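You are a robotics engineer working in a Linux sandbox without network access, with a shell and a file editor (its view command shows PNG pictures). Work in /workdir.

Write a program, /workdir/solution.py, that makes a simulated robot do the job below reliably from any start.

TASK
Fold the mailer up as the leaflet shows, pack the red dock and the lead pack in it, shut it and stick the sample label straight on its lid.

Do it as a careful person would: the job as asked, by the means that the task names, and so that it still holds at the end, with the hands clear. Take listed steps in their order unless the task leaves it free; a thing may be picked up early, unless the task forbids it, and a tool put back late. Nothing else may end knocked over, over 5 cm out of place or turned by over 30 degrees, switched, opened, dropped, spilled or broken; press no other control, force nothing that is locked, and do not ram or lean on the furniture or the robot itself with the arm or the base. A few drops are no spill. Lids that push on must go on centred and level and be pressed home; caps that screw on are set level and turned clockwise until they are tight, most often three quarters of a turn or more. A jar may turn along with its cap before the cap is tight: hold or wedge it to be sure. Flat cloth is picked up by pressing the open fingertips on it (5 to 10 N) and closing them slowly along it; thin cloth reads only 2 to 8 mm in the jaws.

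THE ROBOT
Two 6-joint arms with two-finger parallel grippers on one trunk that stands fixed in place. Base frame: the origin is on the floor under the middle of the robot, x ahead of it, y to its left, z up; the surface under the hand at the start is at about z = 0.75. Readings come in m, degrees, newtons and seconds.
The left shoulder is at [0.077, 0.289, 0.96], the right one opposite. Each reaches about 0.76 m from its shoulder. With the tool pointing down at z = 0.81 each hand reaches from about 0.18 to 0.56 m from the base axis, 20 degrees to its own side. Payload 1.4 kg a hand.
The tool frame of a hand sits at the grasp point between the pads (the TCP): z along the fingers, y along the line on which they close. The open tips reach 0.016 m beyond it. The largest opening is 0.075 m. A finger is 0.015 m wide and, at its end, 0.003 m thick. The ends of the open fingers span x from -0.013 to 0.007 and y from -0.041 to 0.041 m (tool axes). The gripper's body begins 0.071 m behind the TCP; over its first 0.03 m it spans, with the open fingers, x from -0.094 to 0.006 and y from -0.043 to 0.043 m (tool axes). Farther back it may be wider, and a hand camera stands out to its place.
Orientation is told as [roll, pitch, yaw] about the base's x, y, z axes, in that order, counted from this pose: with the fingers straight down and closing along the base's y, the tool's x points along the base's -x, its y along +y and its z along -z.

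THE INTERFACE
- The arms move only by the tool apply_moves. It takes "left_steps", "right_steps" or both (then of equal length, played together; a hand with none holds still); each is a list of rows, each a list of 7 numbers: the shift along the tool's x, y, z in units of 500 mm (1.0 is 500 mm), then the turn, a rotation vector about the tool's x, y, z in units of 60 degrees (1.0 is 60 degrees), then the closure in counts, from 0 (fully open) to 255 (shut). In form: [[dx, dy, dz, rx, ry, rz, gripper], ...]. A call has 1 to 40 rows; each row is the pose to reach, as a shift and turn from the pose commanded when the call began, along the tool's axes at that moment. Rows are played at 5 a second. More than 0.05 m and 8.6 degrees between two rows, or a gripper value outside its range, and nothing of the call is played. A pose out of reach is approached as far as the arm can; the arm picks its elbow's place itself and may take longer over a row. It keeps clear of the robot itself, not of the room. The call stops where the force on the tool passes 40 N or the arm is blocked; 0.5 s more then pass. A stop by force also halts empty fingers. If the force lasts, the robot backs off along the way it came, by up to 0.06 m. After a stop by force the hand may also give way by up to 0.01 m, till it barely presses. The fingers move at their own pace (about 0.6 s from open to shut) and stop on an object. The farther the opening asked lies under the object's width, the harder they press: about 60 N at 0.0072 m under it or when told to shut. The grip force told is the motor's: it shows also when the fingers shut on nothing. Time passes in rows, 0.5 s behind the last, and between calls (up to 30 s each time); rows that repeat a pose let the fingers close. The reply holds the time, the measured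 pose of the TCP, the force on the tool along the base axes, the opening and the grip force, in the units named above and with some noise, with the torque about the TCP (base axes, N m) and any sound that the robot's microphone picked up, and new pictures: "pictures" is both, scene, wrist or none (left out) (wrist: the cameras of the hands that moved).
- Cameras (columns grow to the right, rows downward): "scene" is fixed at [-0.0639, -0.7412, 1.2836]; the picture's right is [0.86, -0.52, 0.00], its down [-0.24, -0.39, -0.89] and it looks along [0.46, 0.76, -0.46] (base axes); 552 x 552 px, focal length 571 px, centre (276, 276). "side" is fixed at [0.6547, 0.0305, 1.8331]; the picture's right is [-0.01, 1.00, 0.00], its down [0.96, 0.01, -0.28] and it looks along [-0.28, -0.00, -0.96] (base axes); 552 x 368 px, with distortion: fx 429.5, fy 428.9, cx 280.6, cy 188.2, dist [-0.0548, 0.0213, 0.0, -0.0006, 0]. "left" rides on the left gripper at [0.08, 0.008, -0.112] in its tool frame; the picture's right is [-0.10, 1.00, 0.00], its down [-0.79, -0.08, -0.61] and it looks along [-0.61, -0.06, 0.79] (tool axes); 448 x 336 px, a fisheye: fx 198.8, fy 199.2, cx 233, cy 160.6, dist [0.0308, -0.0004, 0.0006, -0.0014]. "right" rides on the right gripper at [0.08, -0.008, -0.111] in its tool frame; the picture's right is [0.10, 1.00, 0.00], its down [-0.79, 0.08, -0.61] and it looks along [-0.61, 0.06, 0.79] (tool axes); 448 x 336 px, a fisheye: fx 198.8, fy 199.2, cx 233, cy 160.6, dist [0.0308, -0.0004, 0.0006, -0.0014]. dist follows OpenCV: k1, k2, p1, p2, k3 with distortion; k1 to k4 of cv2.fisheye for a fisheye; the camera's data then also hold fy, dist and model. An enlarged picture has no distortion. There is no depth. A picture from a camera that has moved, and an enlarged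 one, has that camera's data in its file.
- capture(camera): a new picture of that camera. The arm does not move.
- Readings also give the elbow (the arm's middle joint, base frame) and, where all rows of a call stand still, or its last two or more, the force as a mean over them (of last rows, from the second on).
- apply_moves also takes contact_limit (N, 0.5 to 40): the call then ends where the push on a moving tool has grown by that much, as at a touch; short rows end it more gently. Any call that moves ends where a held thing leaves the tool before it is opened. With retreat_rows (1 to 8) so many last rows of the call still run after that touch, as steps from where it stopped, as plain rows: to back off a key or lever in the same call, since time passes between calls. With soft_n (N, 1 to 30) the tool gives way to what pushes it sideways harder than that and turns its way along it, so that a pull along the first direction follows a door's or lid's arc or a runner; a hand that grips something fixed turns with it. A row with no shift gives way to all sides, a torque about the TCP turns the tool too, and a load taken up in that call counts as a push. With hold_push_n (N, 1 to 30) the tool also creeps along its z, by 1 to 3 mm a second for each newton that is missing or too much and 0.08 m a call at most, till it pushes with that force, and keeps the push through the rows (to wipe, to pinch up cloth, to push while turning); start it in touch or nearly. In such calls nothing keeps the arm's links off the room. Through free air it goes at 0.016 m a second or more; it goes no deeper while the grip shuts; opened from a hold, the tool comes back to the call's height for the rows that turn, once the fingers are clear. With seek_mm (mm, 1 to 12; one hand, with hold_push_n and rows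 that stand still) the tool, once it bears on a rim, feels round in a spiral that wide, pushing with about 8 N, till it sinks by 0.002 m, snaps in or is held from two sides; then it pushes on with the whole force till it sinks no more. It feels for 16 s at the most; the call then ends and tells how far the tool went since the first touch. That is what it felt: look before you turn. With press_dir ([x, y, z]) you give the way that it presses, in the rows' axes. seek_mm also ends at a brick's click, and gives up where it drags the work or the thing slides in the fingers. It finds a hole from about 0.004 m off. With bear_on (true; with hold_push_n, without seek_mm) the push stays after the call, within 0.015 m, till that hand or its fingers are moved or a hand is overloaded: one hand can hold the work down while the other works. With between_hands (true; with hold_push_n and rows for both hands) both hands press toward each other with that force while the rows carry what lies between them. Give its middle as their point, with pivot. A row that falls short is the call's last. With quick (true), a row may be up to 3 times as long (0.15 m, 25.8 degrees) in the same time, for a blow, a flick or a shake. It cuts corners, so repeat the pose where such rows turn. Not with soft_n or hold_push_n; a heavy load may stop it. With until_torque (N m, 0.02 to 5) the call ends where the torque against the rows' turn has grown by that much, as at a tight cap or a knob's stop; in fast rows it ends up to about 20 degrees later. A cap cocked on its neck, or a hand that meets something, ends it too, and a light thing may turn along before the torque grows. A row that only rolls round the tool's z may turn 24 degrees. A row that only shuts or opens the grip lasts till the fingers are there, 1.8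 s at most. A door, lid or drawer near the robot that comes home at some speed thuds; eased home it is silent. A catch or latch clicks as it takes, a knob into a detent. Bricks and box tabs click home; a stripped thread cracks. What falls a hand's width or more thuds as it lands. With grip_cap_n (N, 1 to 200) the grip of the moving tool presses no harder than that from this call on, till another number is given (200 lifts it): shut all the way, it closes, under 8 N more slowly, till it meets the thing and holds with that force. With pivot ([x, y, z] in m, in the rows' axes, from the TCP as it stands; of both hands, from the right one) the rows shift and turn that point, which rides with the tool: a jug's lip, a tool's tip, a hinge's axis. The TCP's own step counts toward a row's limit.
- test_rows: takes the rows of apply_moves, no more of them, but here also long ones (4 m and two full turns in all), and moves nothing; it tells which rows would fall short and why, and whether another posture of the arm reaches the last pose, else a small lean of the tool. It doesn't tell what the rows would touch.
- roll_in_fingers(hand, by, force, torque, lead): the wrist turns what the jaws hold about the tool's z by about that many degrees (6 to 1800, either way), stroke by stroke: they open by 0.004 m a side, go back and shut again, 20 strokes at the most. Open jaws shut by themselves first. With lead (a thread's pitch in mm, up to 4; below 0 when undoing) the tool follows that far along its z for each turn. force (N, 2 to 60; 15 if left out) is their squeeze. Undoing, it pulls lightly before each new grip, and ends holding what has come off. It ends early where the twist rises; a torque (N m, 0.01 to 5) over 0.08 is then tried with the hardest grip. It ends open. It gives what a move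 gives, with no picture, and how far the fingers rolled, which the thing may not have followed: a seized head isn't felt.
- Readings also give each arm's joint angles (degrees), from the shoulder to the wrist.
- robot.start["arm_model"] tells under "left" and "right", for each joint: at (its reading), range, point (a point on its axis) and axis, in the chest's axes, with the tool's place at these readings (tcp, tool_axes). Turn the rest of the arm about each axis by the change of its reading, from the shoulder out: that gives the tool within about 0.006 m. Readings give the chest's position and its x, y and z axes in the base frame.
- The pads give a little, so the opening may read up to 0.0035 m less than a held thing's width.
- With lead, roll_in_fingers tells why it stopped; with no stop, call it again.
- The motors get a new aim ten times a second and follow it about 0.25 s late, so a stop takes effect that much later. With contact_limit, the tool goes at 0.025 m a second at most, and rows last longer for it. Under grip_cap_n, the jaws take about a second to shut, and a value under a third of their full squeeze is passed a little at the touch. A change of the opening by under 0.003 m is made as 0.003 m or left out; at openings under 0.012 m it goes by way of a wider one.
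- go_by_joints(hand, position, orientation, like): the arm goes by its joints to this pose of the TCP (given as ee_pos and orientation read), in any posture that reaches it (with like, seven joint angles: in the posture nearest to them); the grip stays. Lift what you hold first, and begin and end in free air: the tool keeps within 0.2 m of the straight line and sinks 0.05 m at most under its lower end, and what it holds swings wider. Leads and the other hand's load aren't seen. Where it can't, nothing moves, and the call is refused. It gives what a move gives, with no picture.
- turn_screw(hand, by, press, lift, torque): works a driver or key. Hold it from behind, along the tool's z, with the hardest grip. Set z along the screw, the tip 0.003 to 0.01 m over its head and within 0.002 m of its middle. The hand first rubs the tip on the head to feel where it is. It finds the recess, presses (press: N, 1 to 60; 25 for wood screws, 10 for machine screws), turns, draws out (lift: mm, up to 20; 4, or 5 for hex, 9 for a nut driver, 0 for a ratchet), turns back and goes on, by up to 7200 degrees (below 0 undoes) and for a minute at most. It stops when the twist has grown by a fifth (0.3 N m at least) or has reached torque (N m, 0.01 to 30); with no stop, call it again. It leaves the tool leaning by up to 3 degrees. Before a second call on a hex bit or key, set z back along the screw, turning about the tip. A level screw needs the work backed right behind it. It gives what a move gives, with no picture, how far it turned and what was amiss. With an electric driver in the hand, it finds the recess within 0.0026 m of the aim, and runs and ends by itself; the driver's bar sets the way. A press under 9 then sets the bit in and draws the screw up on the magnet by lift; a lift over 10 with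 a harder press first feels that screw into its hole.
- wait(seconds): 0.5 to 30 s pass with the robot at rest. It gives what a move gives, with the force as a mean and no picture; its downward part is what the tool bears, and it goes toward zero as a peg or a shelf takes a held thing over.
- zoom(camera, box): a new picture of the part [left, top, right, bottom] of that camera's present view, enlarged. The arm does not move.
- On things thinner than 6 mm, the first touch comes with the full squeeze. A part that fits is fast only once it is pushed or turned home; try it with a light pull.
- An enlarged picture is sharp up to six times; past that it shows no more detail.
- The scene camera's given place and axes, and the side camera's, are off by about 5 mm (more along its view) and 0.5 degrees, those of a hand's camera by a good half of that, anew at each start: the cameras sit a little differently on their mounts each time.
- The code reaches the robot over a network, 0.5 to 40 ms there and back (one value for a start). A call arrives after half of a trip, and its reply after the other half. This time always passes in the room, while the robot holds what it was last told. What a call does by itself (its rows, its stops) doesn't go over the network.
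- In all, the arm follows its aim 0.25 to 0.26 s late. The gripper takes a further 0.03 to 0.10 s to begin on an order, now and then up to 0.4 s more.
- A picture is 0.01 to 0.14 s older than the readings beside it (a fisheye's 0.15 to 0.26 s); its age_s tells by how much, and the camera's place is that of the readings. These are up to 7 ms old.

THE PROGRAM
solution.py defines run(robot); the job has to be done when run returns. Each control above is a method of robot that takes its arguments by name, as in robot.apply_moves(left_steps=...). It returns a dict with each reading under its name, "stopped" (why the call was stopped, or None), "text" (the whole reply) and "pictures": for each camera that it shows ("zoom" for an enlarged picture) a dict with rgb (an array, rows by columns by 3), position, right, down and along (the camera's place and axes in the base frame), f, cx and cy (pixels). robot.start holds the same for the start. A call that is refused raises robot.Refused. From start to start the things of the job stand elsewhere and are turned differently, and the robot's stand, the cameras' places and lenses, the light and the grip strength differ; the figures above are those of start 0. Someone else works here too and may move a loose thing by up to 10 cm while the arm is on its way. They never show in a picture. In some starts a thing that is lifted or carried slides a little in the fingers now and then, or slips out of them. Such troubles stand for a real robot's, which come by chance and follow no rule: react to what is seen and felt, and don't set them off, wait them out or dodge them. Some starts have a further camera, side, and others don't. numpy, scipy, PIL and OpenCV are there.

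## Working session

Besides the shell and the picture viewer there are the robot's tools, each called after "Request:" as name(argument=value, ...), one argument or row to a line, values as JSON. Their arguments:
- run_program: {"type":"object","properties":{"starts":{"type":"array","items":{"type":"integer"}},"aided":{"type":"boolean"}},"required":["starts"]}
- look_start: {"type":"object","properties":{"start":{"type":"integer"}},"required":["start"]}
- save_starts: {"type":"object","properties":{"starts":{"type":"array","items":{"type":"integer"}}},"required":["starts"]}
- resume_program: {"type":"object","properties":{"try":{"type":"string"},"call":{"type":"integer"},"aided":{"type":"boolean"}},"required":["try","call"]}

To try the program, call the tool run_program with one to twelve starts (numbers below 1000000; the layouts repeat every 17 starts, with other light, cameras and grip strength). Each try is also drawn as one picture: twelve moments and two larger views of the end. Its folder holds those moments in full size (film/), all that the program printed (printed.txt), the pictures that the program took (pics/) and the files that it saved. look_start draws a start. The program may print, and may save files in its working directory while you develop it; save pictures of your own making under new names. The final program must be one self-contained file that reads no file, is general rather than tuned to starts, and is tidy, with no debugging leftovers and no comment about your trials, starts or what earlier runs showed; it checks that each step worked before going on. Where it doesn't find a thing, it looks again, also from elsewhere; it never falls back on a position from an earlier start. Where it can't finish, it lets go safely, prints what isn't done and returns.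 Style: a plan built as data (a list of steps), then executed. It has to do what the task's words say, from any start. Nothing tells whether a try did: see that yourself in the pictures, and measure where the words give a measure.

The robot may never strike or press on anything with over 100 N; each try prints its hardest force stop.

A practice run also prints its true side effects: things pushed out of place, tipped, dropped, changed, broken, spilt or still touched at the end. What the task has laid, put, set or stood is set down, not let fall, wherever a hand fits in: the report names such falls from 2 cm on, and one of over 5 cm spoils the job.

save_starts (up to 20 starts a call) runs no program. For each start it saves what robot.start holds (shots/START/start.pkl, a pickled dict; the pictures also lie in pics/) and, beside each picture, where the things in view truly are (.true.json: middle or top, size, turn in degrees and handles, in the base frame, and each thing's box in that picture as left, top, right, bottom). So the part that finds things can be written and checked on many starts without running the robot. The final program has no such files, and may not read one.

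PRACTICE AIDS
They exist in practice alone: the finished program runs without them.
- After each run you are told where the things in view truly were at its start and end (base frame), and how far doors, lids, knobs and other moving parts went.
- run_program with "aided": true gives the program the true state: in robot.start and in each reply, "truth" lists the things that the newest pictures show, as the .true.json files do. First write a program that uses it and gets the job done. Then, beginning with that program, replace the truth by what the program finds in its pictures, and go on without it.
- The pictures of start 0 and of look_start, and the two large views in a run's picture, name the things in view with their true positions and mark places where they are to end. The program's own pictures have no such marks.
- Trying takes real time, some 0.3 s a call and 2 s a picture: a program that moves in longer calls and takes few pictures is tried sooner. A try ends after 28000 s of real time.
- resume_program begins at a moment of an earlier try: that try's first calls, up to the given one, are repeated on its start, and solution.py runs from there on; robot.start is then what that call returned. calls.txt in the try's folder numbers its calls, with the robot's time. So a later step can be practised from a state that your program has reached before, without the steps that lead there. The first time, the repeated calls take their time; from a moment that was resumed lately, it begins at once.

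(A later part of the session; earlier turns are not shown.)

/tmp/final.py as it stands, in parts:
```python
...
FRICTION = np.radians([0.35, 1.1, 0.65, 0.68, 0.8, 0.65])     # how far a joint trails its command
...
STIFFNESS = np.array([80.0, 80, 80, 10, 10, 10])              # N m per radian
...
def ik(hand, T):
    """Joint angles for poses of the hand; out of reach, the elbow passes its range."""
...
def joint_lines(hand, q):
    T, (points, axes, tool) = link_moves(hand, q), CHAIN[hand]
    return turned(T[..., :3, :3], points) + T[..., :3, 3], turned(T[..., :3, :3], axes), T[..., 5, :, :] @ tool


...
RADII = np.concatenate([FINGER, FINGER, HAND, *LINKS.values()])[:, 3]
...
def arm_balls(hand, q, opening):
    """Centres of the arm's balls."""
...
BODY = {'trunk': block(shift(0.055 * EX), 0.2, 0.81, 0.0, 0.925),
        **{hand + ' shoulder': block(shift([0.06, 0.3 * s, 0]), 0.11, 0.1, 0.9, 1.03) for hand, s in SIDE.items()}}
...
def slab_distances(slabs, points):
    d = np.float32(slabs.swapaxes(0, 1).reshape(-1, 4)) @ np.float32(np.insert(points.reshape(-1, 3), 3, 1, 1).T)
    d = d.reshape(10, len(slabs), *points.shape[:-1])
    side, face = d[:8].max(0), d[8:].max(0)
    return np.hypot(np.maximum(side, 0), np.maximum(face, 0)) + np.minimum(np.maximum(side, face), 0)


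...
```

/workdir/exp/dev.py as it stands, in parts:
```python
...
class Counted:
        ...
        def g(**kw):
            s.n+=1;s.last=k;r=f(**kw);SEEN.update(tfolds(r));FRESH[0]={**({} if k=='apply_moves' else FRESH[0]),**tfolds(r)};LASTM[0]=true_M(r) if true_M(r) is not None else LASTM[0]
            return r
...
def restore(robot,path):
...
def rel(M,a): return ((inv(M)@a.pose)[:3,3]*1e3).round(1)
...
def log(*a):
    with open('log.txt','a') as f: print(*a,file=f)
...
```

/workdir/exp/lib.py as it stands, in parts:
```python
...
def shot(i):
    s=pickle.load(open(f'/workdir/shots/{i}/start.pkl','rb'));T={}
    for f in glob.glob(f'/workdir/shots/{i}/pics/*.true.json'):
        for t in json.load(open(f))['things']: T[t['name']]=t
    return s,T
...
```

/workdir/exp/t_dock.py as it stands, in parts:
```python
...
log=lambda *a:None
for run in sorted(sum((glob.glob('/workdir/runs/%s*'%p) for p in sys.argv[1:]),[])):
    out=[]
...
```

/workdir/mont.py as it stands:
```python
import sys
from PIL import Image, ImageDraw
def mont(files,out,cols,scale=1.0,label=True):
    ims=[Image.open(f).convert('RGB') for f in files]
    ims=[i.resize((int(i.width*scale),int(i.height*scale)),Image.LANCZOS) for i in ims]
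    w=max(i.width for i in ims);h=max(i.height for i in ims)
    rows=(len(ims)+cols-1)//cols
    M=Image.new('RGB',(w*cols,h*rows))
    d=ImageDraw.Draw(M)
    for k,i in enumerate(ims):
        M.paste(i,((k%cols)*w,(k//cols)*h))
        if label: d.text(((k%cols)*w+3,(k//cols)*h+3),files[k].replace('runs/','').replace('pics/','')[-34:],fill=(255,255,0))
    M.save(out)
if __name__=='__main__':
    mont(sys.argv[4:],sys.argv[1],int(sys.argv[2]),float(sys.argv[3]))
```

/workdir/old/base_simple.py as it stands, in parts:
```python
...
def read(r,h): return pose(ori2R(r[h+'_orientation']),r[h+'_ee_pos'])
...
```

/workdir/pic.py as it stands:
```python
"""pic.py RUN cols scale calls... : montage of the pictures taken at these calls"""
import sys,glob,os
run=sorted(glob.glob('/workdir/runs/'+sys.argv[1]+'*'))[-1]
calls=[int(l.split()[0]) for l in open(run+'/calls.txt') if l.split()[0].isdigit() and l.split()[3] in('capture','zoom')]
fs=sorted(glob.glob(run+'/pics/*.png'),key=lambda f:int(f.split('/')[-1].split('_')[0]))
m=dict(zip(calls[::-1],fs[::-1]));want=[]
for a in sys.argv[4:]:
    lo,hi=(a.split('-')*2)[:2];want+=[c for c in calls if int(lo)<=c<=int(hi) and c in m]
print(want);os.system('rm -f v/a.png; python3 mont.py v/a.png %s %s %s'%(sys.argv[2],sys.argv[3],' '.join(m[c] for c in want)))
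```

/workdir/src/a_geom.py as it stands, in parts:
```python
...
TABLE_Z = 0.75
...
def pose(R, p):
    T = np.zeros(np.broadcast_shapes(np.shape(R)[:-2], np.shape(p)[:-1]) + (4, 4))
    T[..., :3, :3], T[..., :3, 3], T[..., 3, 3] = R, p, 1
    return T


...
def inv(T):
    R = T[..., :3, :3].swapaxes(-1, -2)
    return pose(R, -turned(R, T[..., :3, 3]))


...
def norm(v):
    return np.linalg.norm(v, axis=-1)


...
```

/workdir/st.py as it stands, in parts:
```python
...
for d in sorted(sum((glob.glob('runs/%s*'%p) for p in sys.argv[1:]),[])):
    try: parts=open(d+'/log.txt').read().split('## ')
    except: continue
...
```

```bash
cd /workdir && sed -n '108,116p' runs/098_start100/calls.txt | tr '\n' ';'; cat exp/lib.py | head -30; cat src/e_room.py | sed -n 1,75p
```

```text
108 166.0 s zoom;109 167.6 s wait;110 174.4 s apply_moves;111 174.4 s capture;112 175.2 s apply_moves;113 176.2 s apply_moves;114 176.9 s go_by_joints;115 177.6 s go_by_joints;116 178.8 s apply_moves;import glob,pickle,json,os,time,sys
for _f in sorted(glob.glob('/workdir/src/[a-x]_*.py')): exec(compile(open(_f).read(),_f,'exec'))
exec(open('/workdir/exp/dev.py').read())
def shot(i):
    s=pickle.load(open(f'/workdir/shots/{i}/start.pkl','rb'));T={}
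    for f in glob.glob(f'/workdir/shots/{i}/pics/*.true.json'):
        for t in json.load(open(f))['things']: T[t['name']]=t
    return s,T
def load_dump(f):
    d=pickle.load(open(f,'rb'));views=[]
    for v in d['views']:
        V=View.__new__(View);V.__dict__=dict(v);V.smooth=cv2.GaussianBlur(V.rgb.astype(np.float32),(0,0),0.6);views.append(V)
    room=Room();room.__dict__.update(d['room']);return d,views,room
def overlay(V,M,folds,col=(0,255,0),k=2,im=None):
    im=cv2.resize(V.rgb,None,fx=k,fy=k,interpolation=cv2.INTER_CUBIC) if im is None else im
    for n,T in panel_poses(M,folds).items():
        o=PANELS[n][3];P=resample(np.r_[o,o[:1]],[6]*len(o));uv=(V.project(apply(T,P))+.5)*k-.5
        cv2.polylines(im,[np.int32(np.clip(uv,-3000,3000)*8)],True,col,1,cv2.LINE_AA,3)
    return im
def tile(ims,cols,name='a',h=None):
    h=h or ims[0].shape[0];ims=[cv2.resize(i,(i.shape[1]*h//i.shape[0],h),interpolation=cv2.INTER_AREA) for i in ims]
    rows=[np.hstack(ims[k:k+cols]) for k in range(0,len(ims),cols)];w=max(r.shape[1] for r in rows)
    save('/workdir/v/'+name,np.vstack([np.pad(r,((0,0),(0,w-r.shape[1]),(0,0))) for r in rows]))
def pic(f):
    d=json.load(open(f[:-4]+'.json'));d['rgb']=cv2.imread(f)[...,::-1];return View(d)
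def cal_clues(run,side=False):
    A=pickle.load(open('/workdir/runs/%s/auto.pkl'%run,'rb'));last=min(n for n in A if pickle.loads(A[n])[4]['M'] is not None)
    class R: start=shot(3)[0];Refused=Exception
    end,_=restore(R,'%s@%d'%(run,last));out=[]
    for f in sorted(glob.glob('/workdir/runs/%s/pics/*.png'%run)):
# ---------------------------------------------------------------- room for the arms
def slab(outline, low, high):
    """The bounding planes of a convex outline that is thick from low to high."""
    corners = cv2.convexHull(np.float32(outline)[:, :2] * 1000)
    corners = cv2.approxPolyDP(corners, 1.5, True)[:, 0] / 1000
    sides = np.insert(ConvexHull(corners).equations, 2, 0, 1)
    return np.r_[np.resize(sides, (8, 4)), [[0, 0, 1, -high], [0, 0, -1, low]]]


def block(T, length, width, low, high):
    return slab(np.array([[1, 1], [1, -1], [-1, -1], [-1, 1]]) * [length / 2, width / 2], low, high) @ inv(T)


PANEL_SLABS = np.array([slab(outline, 0, CARD) for _, _, _, outline in PANELS.values()])
BODY = {'trunk': block(shift(0.055 * EX), 0.2, 0.81, 0.0, 0.925),
        **{hand + ' shoulder': block(shift([0.06, 0.3 * s, 0]), 0.11, 0.1, 0.9, 1.03) for hand, s in SIDE.items()}}
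BENCH_CORNER, BENCH_CELL = np.array([0.0, -0.8, TABLE_Z]), 0.008
WANTED = np.clip(0.15 * FROM_TIP, 0.002, 0.015)


def slab_distances(slabs, points):
    d = np.float32(slabs.swapaxes(0, 1).reshape(-1, 4)) @ np.float32(np.insert(points.reshape(-1, 3), 3, 1, 1).T)
    d = d.reshape(10, len(slabs), *points.shape[:-1])
    side, face = d[:8].max(0), d[8:].max(0)
    return np.hypot(np.maximum(side, 0), np.maximum(face, 0)) + np.minimum(np.maximum(side, face), 0)


class Room:
    """The mailer as it was last seen, and what else stands on the bench."""

    def __init__(self):
        self.M, self.folds, self.worked, self.tried = None, {}, {}, Counter()
        self.places, self.things, self.bench, self.unseen = {}, {}, None, BODY['trunk']
        self.clicked, self.packed, self.carried, self.wing_arm = set(), set(), 0, None
        self.placed, self.label, self.pressed = set(), None, False

    def free_bench(self, points):
        return map_coordinates(self.bench, np.moveaxis((points - BENCH_CORNER) / BENCH_CELL, -1, 0)[:2], order=1, mode='nearest')

    def crowding(self, balls, folds=None, touching=(), reach=0.03, moves=None):
        """For each arm in a batch: 0 with room to spare, 1 where it touches something, more where it cuts into it.

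        The last bit of the fingers may touch what is named in touching. moves shifts the mailer, for each arm anew."""
        names, slabs, near = ['bench', 'unseen', *BODY, *self.things], [], balls[:, :-4]
        d = [near[None, ..., 2] - TABLE_Z - CARD, slab_distances(np.array([self.unseen, *BODY.values(), *self.things.values()]), near)]
        if self.M is not None:
            for k, (name, T) in enumerate(panel_poses(self.M, {**self.folds, **(folds or {})}).items()):
                if T[2, 2] < 0.999 or abs(T[2, 3] - TABLE_Z) > 0.002:
                    names.append(name)
                    slabs.append(PANEL_SLABS[k] @ inv(T))
        if slabs:
            d.append(slab_distances(np.array(slabs), near if moves is None else apply(inv(moves), near)))
        d = np.concatenate(d) - RADII[:-4]
        for k, name in enumerate(names):
            if name in touching:
                d[k][:, FROM_TIP[:-4] < (0.015 if name == 'bench' else reach)] = 1
        return np.maximum(1 - d.min(0) / WANTED[:-4], 0).max(1)


class Sweep:
    """The space that an arm takes up, as a grid of distances."""
    CELL, FAR = 0.008, 0.075

    def __init__(self, balls):
        balls = np.c_[balls.reshape(-1, 3), np.resize(RADII, balls.size // 3)]
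        balls = balls[np.unique(np.round(balls / [0.004, 0.004, 0.004, 0.001]), axis=0, return_index=True)[1]]
        self.corner = balls[:, :3].min(0) - 0.135
        self.grid = np.full(np.ceil((balls[:, :3].max(0) + 0.135 - self.corner) / self.CELL).astype(int), self.FAR, np.float32)
        for *centre, radius in balls:
            at, n = (centre - self.corner) / self.CELL, (radius + self.FAR) / self.CELL
            window = tuple(slice(int(c - n) + 1, int(c + n) + 1) for c in at)
            x, y, z = (np.float32((np.arange(w.start, w.stop) - c) * self.CELL) ** 2 for w, c in zip(window, at))
            np.minimum(self.grid[window], np.sqrt(x[:, None, None] + y[:, None] + z) - np.float32(radius), out=self.grid[window])

    def crowding(self, balls):
```

```bash
cd /workdir && cat src/f_rig.py
```

```text
# ---------------------------------------------------------------- motion
NO_PUSH, FULL_SQUEEZE = np.zeros(3), 200
LEANS = rot(unit(RANDOM.standard_normal((1500, 3))), np.linspace(0, 45, 1500))


class Arm:
    """One arm: its readings, its command, and how its true pose differs from what is read."""

    def __init__(self, hand, reading):
        self.hand, self.s = hand, SIDE[hand]
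        self.offset, self.lean, self.mount = np.zeros(6), np.zeros(6), np.eye(4)
        self.opening, self.sent_opening, self.at_work, self.load = OPEN, OPEN, False, None
        self.update(reading)
        self.relax()

    def update(self, reading):
        h = self.hand
        self.told = pose(tool_axes(*reading[h + '_orientation']), reading[h + '_ee_pos']) @ TIP
        self.q = ik(h, self.told)
        self.width = reading[h + '_gripper_width']
        self.force = np.array(reading[h + '_contact_force'], float)

    def relax(self):
        """The command has become the measured pose."""
        self.command, self.aim, self.push, self.queue = self.q.copy(), self.q.copy(), NO_PUSH, np.zeros((0, 7))

    def error(self, q, lean=0.0):
        return self.offset + SAG * gravity_load(self.hand, q) - BACKLASH * lean

    def true_pose(self, q, lean=0.0):
        return fk(self.hand, q + self.error(q, lean))

    @property
    def pose(self):
        return self.true_pose(self.q, self.lean)

    @property
    def goal(self):
        return self.true_pose(self.aim)

    def solve(self, T):
        """Joint readings at which the hand truly is at T."""
        q = ik(self.hand, T)
        return q - self.error(q)

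    def within_reach(self, T, margin=8):
        """T, leaned about the fingertips no more than the arm needs, or None."""
        leaned = pose(LEANS @ T[:3, :3], T[:3, 3])
        fine = joint_margin(self.solve(leaned)) > margin
        return leaned[fine.argmax()] if fine.any() else None

    def bodies(self, T=None, opening=None, push=None):
        """The arm's balls where it truly is and where its command lies."""
        T, opening, push = (self.goal, self.opening, self.push) if T is None else (T, opening, push)
        q = self.solve(T)
        return arm_balls(self.hand, np.stack([ik(self.hand, T), q + give(self.hand, q, push)]), opening)

    def commands(self, q, openings, pushes):
        """The joint command for each step of a way: led by friction and by the push."""
        leans, last = [], self.aim if self.push.any() or len(self.queue) else self.q
        for step in q:
            self.lean = np.clip(self.lean + (step - last) / np.radians(0.2), -1, 1)
            leans.append(self.lean)
            last = step
        self.aim, self.push, self.opening = q[-1], pushes[-1], openings[-1]
        return np.c_[q + (0.85 * FRICTION + BACKLASH) * np.array(leans) + give(self.hand, q, pushes), openings]

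    def queued(self, count=0):
        """The last command sent and those that wait, the last one repeated till so many wait."""
        rows = np.r_[[[*self.command, self.sent_opening]], self.queue]
        return rows[np.minimum(np.arange(max(count + 1, len(rows))), len(rows) - 1)]

    def rows(self, count):
        """Takes so many commands off the queue, as rows."""
        commands, self.queue = self.queued(count)[1:count + 1], self.queue[count:]
        D = TIP @ inv(fk(self.hand, self.command)) @ fk(self.hand, commands[:, :6]) @ inv(TIP)
        self.command, self.sent_opening = commands[-1, :6], commands[-1, 6]
        closure = np.clip(255 * (1 - commands[:, 6] / OPEN), 0, 255)
        return np.c_[D[:, :3, 3] / 0.5, np.degrees(log_rot(D[:, :3, :3])) / 60, closure].tolist()


def resample(values, counts):
    """Each stretch between two rows of values cut into so many steps."""
    return np.concatenate([np.linspace(a, b, n + 1)[1:] for a, b, n in zip(values, values[1:], counts)])


def steps_for(poses, step, turn):
    distance, angle = gap(poses[:-1], poses[1:])
    return np.ceil(np.maximum(np.maximum(distance / step, angle / turn), 1e-6)).astype(int)


class Rig:
    """Both arms, the cameras and the room."""

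    def __init__(self, robot):
        self.robot, self.reply, self.room, self.clicks, self.squeeze = robot, robot.start, Room(), 0, FULL_SQUEEZE
        self.arms = {hand: Arm(hand, robot.start) for hand in SIDE}
        self.left, self.right = self.arms.values()

    def other(self, arm):
        return self.right if arm is self.left else self.left

    def call(self, name, **arguments):
        try:
            reply = getattr(self.robot, name)(**arguments)
        except self.robot.Refused as refusal:
            if name == 'apply_moves':
                self.relax()
            raise Trouble('a call was refused: %s' % refusal) from None
        if 'left_ee_pos' in reply:
            for line in reply['text'].split('\n'):  # DEV
                if line and not line.startswith(('t:', 'left_', 'right_', 'chest', 'left joints', 'right joints', 'stops so')):  # DEV
                    log('   !', self.robot.n, line[:170])  # DEV
            self.reply = reply
            self.clicks += len(re.findall('heard:.*click', reply['text']))
            for arm in self.arms.values():
                arm.update(reply)
        return reply

    def enqueue(self, arm, commands):
        """Queues joint commands in rows that are short enough, as early as the other arm's queue leaves room for them."""
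        other, commands = self.other(arm), np.r_[arm.queued()[-1:], commands]
        commands = resample(commands, steps_for(fk(arm.hand, commands[:, :6]) @ inv(TIP), 0.046, 8.2))
        start, theirs = len(arm.queue), other.queue[len(arm.queue):]
        if len(theirs):
            mine, theirs = arm_balls(arm.hand, commands[:, :6], commands[:, 6]), arm_balls(other.hand, theirs[:, :6], theirs[:, 6])
            apart = np.array([(norm(theirs[:, :, None] - balls) - RADII[:, None] - RADII).min((1, 2)) for balls in mine])
            row, their_row = np.nonzero(apart < np.minimum(0.03, apart[:, -1:] - 0.003))
            start += min(max(their_row - row + 3, default=0), len(theirs))
        arm.queue = np.r_[arm.queued(start)[1:], commands]

    def flush(self):
        """Plays all that is queued. Card that gives way between the fingers ends a call and drops both commands, but not the move."""
        while count := min(40, max(len(arm.queue) for arm in self.arms.values())):
            queues = {arm: arm.queued() for arm in self.arms.values()}
            reply = self.call('apply_moves', **{arm.hand + '_steps': arm.rows(count) for arm in queues if len(arm.queue)}, grip_cap_n=self.squeeze)
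            if gave_way := re.search(r'row (\d+).*left the tool', reply['stopped'] or ''):
                for arm in queues:
                    arm.command, arm.queue = arm.q.copy(), arm.queue[:0]
                for arm, queue in queues.items():
                    self.enqueue(arm, queue[min(int(gave_way[1]), len(queue) - 1):])
            elif reply['stopped'] or 'out of reach' in reply['text']:
                self.relax()
                raise Trouble('a move fell short: %s' % (reply['stopped'] or 'out of reach'))

    def relax(self):
        """Sends each hand to where it is, so that its command is known again."""
        for hand, arm in self.arms.items():
            with contextlib.suppress(Trouble):
                self.call('go_by_joints', hand=hand, position=list(self.reply[hand + '_ee_pos']), orientation=list(self.reply[hand + '_orientation']))
            arm.relax()

    def wait(self, seconds):
        self.flush()
        self.call('wait', seconds=seconds)

    def move(self, arm, poses, opening=None, push=NO_PUSH, step=0.028, turn=5.0):
        """Queues straight lines through the poses, leaning a little at the end of its reach."""
        poses = np.r_[[arm.goal], np.reshape(poses, (-1, 4, 4))]
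        for k in np.nonzero(joint_margin(arm.solve(poses)) < 1.5)[0]:
            if k and (leaned := arm.within_reach(poses[k], 2.5)) is not None and gap(leaned, poses[k])[1] < 8:
                poses[k] = leaned
        extras = np.zeros((len(poses), 7))
        extras[0], extras[1:, 0], extras[1:, 1:] = [arm.opening, *wrench(arm.push)], arm.opening if opening is None else opening, wrench(push)
        change, swing = np.diff(extras, axis=0), np.degrees(abs(np.diff(arm.solve(poses), axis=0))).max(1)
        counts = np.ceil(np.max([steps_for(poses, step, turn), norm(change[:, 1:4] / [2.5, 2.5, 5.5]), abs(change[:, 0]) / 0.014, swing / 6], 0)).astype(int)
        q = arm.solve(np.concatenate([blend(A, B, np.arange(1, n + 1) / n) for A, B, n in zip(poses, poses[1:], counts)]))
        if joint_margin(q).min() < 1:
            raise Trouble('the %s hand cannot reach %s' % (arm.hand, np.round(poses[-1, :3, 3], 2)))
        extras = resample(extras, counts)
        self.enqueue(arm, arm.commands(q, extras[:, 0], extras[:, 1:]))

    def travel(self, arm, T, opening=None, touching=()):
        """Queues a curve through free air to T that keeps the arm clear, and a load no lower than at its ends."""
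        opening = arm.opening if opening is None else opening
        first, last, others = arm.aim, arm.solve(T), Sweep(self.other(arm).bodies())
        if joint_margin(last) < 1:
            raise Trouble('the %s hand cannot reach %s' % (arm.hand, np.round(T[:3, 3], 2)))
        scale = np.radians([12, 12, 15, 15, 15, 20])

        def curve(X, t):
            t = t[:, None]
            return first + (last - first) * t + 3 * t * (1 - t) * scale * ((1 - t) * X[:, None, :6] + t * X[:, None, 6:])

        def opening_at(t):
            return arm.opening + (opening - arm.opening) * np.clip(3 * t - 1, 0, 1)

        def tightness(X):
            t = (1 - np.cos(np.linspace(0, np.pi, 22))) / 2
            q = curve(X, t)
            balls = arm_balls(arm.hand, q + arm.error((first + last) / 2), opening_at(t))
            balls = balls.reshape(-1, *balls.shape[2:])
            tight = np.maximum(self.room.crowding(balls, touching=touching), others.crowding(balls)).reshape(len(X), -1)
            tips = balls[:, 0].reshape(len(X), -1, 3)
            away = np.minimum(norm(tips - tips[:, :1]), norm(tips - tips[:, -1:]))
            loose = self.room.crowding(balls - np.clip(0.3 * away, 0, 0.02).reshape(-1, 1, 1) * EZ, touching=touching).reshape(len(X), -1)
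            sunk = bool(arm.load) * (tips[:, [0, -1], 2].min(1, keepdims=True) - tips[..., 2]) / 0.018
            return np.max([tight, 0.6 * np.minimum(loose, 1.5), strain(q), sunk], 0)

        def cost(X):
            tight = tightness(X)
            return (tight ** 2).max(1) + (tight ** 2).mean(1) + 0.01 * (X ** 2).sum(1)
        x = np.zeros(12)
        straight = tightness(x[None])[0]
        if straight.max() > max(0.3, straight[0], straight[-1]) + 0.05:
            x = search(cost, 12, count=24, rounds=6)[1]
            if tightness(x[None]).max() > max(0.92, straight[0] + 0.1):
                raise Trouble('no way for the %s hand to %s' % (arm.hand, np.round(T[:3, 3], 2)))
        t = np.linspace(0, 1, 41)
        distance, angle = gap(*(lambda P: (P[:-1], P[1:]))(fk(arm.hand, curve(x[None], t)[0])))
        length = np.r_[0, np.cumsum(np.maximum(distance / 0.038, angle / 7.0) + 1e-6)]
        n = int(np.ceil(length[-1])) + 1
        even = np.arange(1, n + 1) / n
        t = np.interp(length[-1] * (even - 0.1 * np.sin(2 * np.pi * even) / np.pi), length, t)
        self.enqueue(arm, arm.commands(curve(x[None], t)[0], opening_at(t), np.zeros((n, 3))))

    def free_pose(self, arm, T, others=None):
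        """The pose nearest to T in which the arm has room, or None."""
        T = arm.within_reach(T)
        if T is None:
            return None
        others = others or Sweep(self.other(arm).bodies())

        def poses(X):
            return shift(0.02 * X[..., :3]) @ T @ pose(rv(0.2 * X[..., 3:]), np.zeros(3))

        def tightness(X):
            q = ik(arm.hand, poses(X))
            balls = arm_balls(arm.hand, q, OPEN)
            return np.max([strain(q - arm.offset), self.room.crowding(balls), others.crowding(balls)], 0)
        if tightness(np.zeros((1, 6))) < 0.4:
            return T
        x = search(lambda X: 30 * tightness(X) ** 2 + (X ** 2).sum(1), 6, count=30, rounds=5)[1]
        return poses(x) if tightness(x[None]) < 0.6 else None

    def rise(self, arm, height=0.05):
        """Draws the hand back along its fingers and upward."""
        T = arm.goal
        T = shift(height * unit(EZ - T[:3, 2])) @ T
        leaned = arm.within_reach(T, 3)
        self.move(arm, T if leaned is None else leaned, step=0.015)

    def clear_way(self, arm, bodies):
        """Sends the arm toward its home if it stands where the other one is to go."""
        sweep = Sweep(bodies)
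        if sweep.crowding(arm.bodies()).max() > 0:
            T = self.free_pose(arm, home_pose(arm), sweep)
            self.travel(arm, home_pose(arm) if T is None else T)

    def grip(self, arm, opening, squeeze=FULL_SQUEEZE):
        """The squeeze holds till the next grip."""
        self.flush()
        self.squeeze = squeeze
        self.move(arm, [arm.goal] * 3, opening, arm.push)
        self.flush()

    def calm(self, arm):
        """Queues a rest that is long enough for a sharp picture."""
        self.move(arm, [arm.goal] * 3)

    def settle(self, arm, tolerance=0.0012, tries=3):
        """Nudges each joint until the hand is where it was sent."""
        self.flush()
        for _ in range(tries):
            if gap(arm.pose, arm.goal)[0] < tolerance:
                break
            miss = arm.aim + BACKLASH * arm.lean - arm.q
            onward = miss * arm.lean > 0
            back = ~onward & (np.abs(miss) > np.radians([0.3, 0.15, 0.17, 0.3, 0.4, 0.6]))
            arm.lean = np.where(back, np.sign(miss), arm.lean)
            lead = arm.command + miss * (onward | back) + back * (1.5 * FRICTION + 2 * BACKLASH) * arm.lean
            self.enqueue(arm, [[*lead, arm.opening]])
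            self.flush()

    def hand_view(self, arm, box=None):
        """A picture from a hand at rest, placed by the arm's true pose."""
        self.flush()
        if box is None:
            view = View(self.call('capture', camera=arm.hand)['pictures'][arm.hand])
        else:
            view = View(self.call('zoom', camera=arm.hand, box=list(box))['pictures']['zoom'])
        view.T = arm.pose @ arm.mount @ inv(arm.told) @ view.told
        return view
```

```bash
cd /workdir && python3 pic.py 098_start100 3 1 108 111 165 && python3 - <<'E'
exec(open('/workdir/exp/lib.py').read())
class R: start=shot(3)[0];Refused=Exception
for n in (110,112,113,126,127,141,142,153,164,166):
    try: rig,_=restore(R,'098_start100@%d'%n)
    except KeyError: continue
    a=rig.right;b=arm_balls('right',ik('right',a.pose),a.width);z=b[:,2]-RADII-TABLE_Z;j=z.argmin()
    d=slab_distances(np.array([BODY['trunk']]),b[:-4])[0]-RADII[:-4]
    print(n,(a.pose[:3,3]*1e3).round(),rel(rig.room.M,a),'low %.1f'%(z[j]*1e3),j,'trunk %.0f'%(d.min()*1e3),d.argmin(),a.force.round(),a.pose[:3,2].round(2))
E
```

```text
[108, 111, 165]
110 [254. -39. 757.] [-114.2  -48.5    6.9] low 4.5 0 trunk 24 58 [ -5. -13.  19.] [ 0.18  0.65 -0.74]
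112 [254. -39. 757.] [-113.9  -48.7    6.7] low 4.3 0 trunk 24 58 [ -7. -14.  25.] [ 0.18  0.65 -0.74]
113 [254. -39. 757.] [-113.5  -48.4    6.6] low 4.2 0 trunk 25 58 [ -8. -14.  23.] [ 0.18  0.65 -0.74]
126 [252. -34. 756.] [-114.   -43.     6.5] low 4.2 0 trunk 28 58 [ -7. -12.  19.] [ 0.16  0.64 -0.75]
127 [255. -34. 758.] [-111.2  -44.1    7.6] low 5.3 0 trunk 28 58 [-0.  0.  1.] [ 0.17  0.64 -0.75]
141 [253. -33. 756.] [-113.   -42.4    5.9] low 3.8 0 trunk 30 54 [-10. -18.  29.] [ 0.18  0.59 -0.79]
142 [255. -33. 757.] [-110.5  -43.3    7.2] low 5.1 0 trunk 32 54 [-1. -0.  0.] [ 0.18  0.59 -0.79]
153 [254. -44. 757.] [-115.1  -52.6    7.4] low 4.9 0 trunk 22 58 [-2. -3.  5.] [ 0.18  0.67 -0.72]
164 [255. -38. 755.] [-112.6  -47.8    5.2] low 3.8 0 trunk 31 54 [-3. -5.  8.] [ 0.18  0.45 -0.87]
166 [255. -38. 755.] [-112.3  -47.9    5.1] low 3.6 0 trunk 31 54 [-5. -6. 12.] [ 0.18  0.45 -0.87]
```

View /workdir/v/a.png

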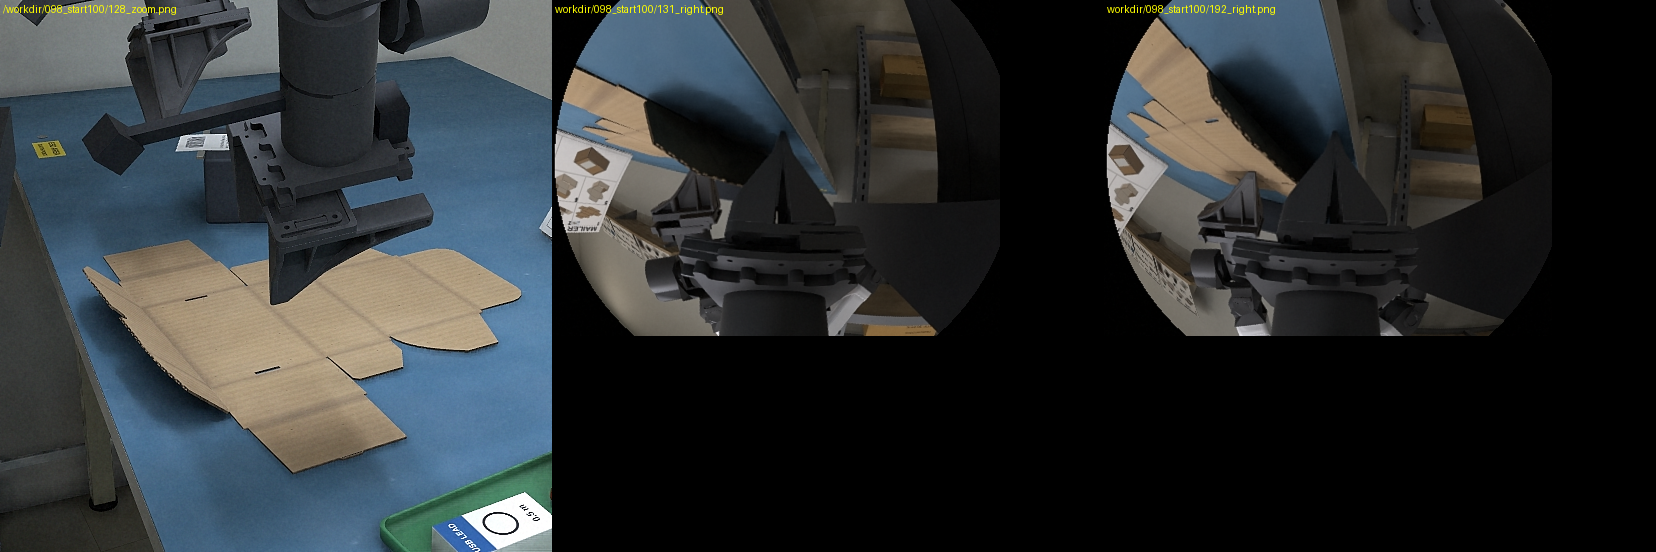

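```bash
cd /workdir && sed -n '/^def jacobian/,/^def wrench/p;/^def give/,/^def near_trunk/p;/^def joint_margin/,+12p' src/b_kin.py | head -50; grep -n "FRICTION\|STIFFNESS" src/b_kin.py | head -3; grep -n "^def " src/b_kin.py | tr '\n' ' '
```

```text
def joint_margin(q):
    """Degrees left to the nearest joint stop."""
    return np.degrees(np.minimum(q - JOINT_RANGE[:, 0], JOINT_RANGE[:, 1] - q).min(-1))


def joint_lines(hand, q):
    T, (points, axes, tool) = link_moves(hand, q), CHAIN[hand]
    return turned(T[..., :3, :3], points) + T[..., :3, 3], turned(T[..., :3, :3], axes), T[..., 5, :, :] @ tool


def gravity_load(hand, q):
    P, A, T = joint_lines(hand, q)
    masses = [(P[..., 1:3, :].mean(-2), 1.2, 2), (P[..., 2:4, :].mean(-2), 1.0, 3),
def give(hand, q, push):
    """How far each joint's command must lead for the fingertips to push with that force (and torque)."""
    P, A, T = joint_lines(hand, q)
    return turned(np.concatenate([np.cross(A, T[..., None, :3, 3] - P), A], -1), wrench(push)) / STIFFNESS


def beads(a, b, radius, n):
    """A row of balls from a to b: x, y, z and radius, given in mm."""
    return np.linspace([*a, np.ravel(radius)[0]], [*b, np.ravel(radius)[-1]], n) / 1000


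# The arm as balls: one finger and the hand in the hand's axes, the links as in the stretched left arm.
FINGER = np.concatenate([beads((3, 1.3, -3), (2, 3, -28), (2.5, 4.5), 4), beads((-3, 1.3, -3), (-13, 3, -28), (2.5, 4.5), 4),
                         beads((-1, 5, -42), (-5, 10, -66), (7, 12), 3), beads((-23, 5, -42), (-62, 10, -68), (7, 12), 4),
                         beads((-82, 11, -83), (-8, 11, -83), 14, 4)])
HAND = np.concatenate([beads((-45, 0, -150), (-45, 0, -125), 34, 2), beads((84, 0, -135), (84, 0, -135), 21, 1),
                       beads((5, 0, -150), (52, 0, -141), 11, 3), beads((-85, 0, -115), (-85, 0, -115), 24, 1)]
                      + [beads((-76, y, -102), (-12, y, -102), 19, 3) for y in (-29, 0, 29)])
LINKS = {4: beads((20, 305, 1543), (20, 270, 1543), 38, 2), 3: beads((-20, 300, 1500), (-45, 300, 1543), 40, 2),
         2: beads((20, 300, 1469), (20, 300, 1224), 42, 7), 1: beads((80, 300, 1224), (80, 300, 1030), 48, 4)}
RADII = np.concatenate([FINGER, FINGER, HAND, *LINKS.values()])[:, 3]
FROM_TIP = np.r_[-FINGER[:, 2], -FINGER[:, 2], -HAND[:, 2], np.full(sum(map(len, LINKS.values())), 0.2)]


def arm_balls(hand, q, opening):
    """Centres of the arm's balls."""
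    T = link_moves(hand, q)
    finger = FINGER[:, :3] + np.asarray(opening, float)[..., None, None] * EY / 2
    tool = T[..., 5, :, :] @ CHAIN[hand][2]
    return np.concatenate([apply(tool, finger), apply(tool, finger * [1, -1, 1]), apply(tool, HAND[:, :3])]
                          + [apply(T[..., j, :, :], balls[:, :3] * [1, SIDE[hand], 1]) for j, balls in LINKS.items()], -2)


5:FRICTION = np.radians([0.35, 1.1, 0.65, 0.68, 0.8, 0.65])     # how far a joint trails its command
7:STIFFNESS = np.array([80.0, 80, 80, 10, 10, 10])              # N m per radian
78:    return turned(np.concatenate([np.cross(A, T[..., None, :3, 3] - P), A], -1), wrench(push)) / STIFFNESS
13:def arm_chain(s): 23:def link_moves(hand, q): 32:def fk(hand, q): 36:def ik(hand, T): 53:def joint_margin(q): 58:def joint_lines(hand, q): 63:def gravity_load(hand, q): 70:def wrench(push): 75:def give(hand, q, push): 81:def beads(a, b, radius, n): 99:def arm_balls(hand, q, opening): 
```

```bash
cd /workdir && sed -n '75,95p' src/e_room.py; cat > exp/t_stop.py <<'E'
exec(open('/workdir/exp/lib.py').read())
import itertools
class R: start=shot(3)[0];Refused=Exception
S=np.array(list(itertools.product((1,-1),repeat=6)))
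def ghost(h,q):
    P,A,T=joint_lines(h,q);J=np.concatenate([np.cross(A,T[:3,3]-P),A],-1);G=np.linalg.inv(J)[:3]*FRICTION*STIFFNESS
    return norm(S@G.T).max(),norm(G.T)
allv=[]
for d in sorted(sum((glob.glob('/workdir/runs/%s*'%p) for p in sys.argv[1:]),[])):
    A=pickle.load(open(d+'/auto.pkl','rb'));t=open(d+'/log.txt').read()
    for m in re.finditer(r'! (\d+) stopped in row (\d+) \((\w+) hand\): (the force.*? at (\d+)|the arm was blocked)',t):
        a=pickle.loads(A[int(m[1])])[1][m[3]];g=ghost(m[3],a['q'])
        print(d[14:].replace('start',''),m[1],re.findall('## (.*)',t[:m.start()])[-1][:22],'row',m[2],m[5],'ghost %.0f'%g[0],g[1].round(),np.degrees(a['q']).round(),'z%.0f'%(a['told'][2,3]*1e3-750))
    for n in list(A)[::9]:
        for h,a in pickle.loads(A[n])[1].items(): allv.append(ghost(h,a['q'])[0])
print(np.percentile(allv,[50,90,99,100]))
E
python3 exp/t_stop.py 089 098 | sed 's/\.\([] ]\)/\1/g; s/  */ /g'
```

```text
    def crowding(self, balls):
        d = map_coordinates(self.grid, np.moveaxis((balls - self.corner) / self.CELL, -1, 0), order=1, cval=self.FAR)
        return np.maximum(1 - ((d - RADII).min(-1) - 0.006) / 0.02, 0)


def near_trunk(balls):
    """0 for a hand that is well clear of the trunk, 1 where the robot would refuse the command."""
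    hand = slice(len(RADII) - sum(map(len, LINKS.values())))
    return np.maximum(1.6 - (slab_distances(BODY['trunk'][None], balls[:, hand])[0] - RADII[hand]).min(1) / 0.018, 0)


def strain(q):
    """0 for joints well inside their range, 1 at a stop."""
    return np.maximum(1 - joint_margin(q) / 12, 0)


089_78 264 fold in the right fron row 20 40 ghost 10 [2 8 4 1 0 0] [ 41 28 144 -36 53 -5] z15
089_83 123 set the front wall upr row 1 51 ghost 10 [2 7 4 1 0 0] [ 52 21 141 -14 70 -36] z6
089_83 134 set the front wall upr row 23 40 ghost 11 [2 8 4 1 0 0] [ 48 22 148 -30 63 -26] z7
089_87 582 stand the lid up row 1 46 ghost 11 [1 6 5 1 0 0] [ 9 56 98 -40 26 60] z99
098_100 113 set the front wall upr row 1 56 ghost 11 [2 9 4 1 0 0] [ 46 18 153 -30 70 -30] z5
098_100 127 set the front wall upr row 1 50 ghost 11 [2 9 4 1 0 0] [ 47 18 151 -27 71 -32] z7
098_100 142 set the front wall upr row 1 47 ghost 11 [2 8 4 1 0 0] [ 49 18 148 -22 74 -30] z6
098_100 153 set the front wall upr row 21 40 ghost 12 [2 9 4 1 0 0] [ 44 18 155 -32 68 -27] z6
098_100 762 stick the label on row 9 43 ghost 13 [ 3 11 4 1 0 0] [ 5 -4 161 -12 103 -98] z76
098_103 369 roll in the right wall row 8 40 ghost 10 [2 7 4 1 0 0] [ 2 26 137 -14 67 23] z9
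098_96 53 raise the front wall row 2 None ghost 10 [2 6 4 1 0 0] [ 39 21 127 20 76 103] z46
[10.212 14.211 33.757 53.801]
```

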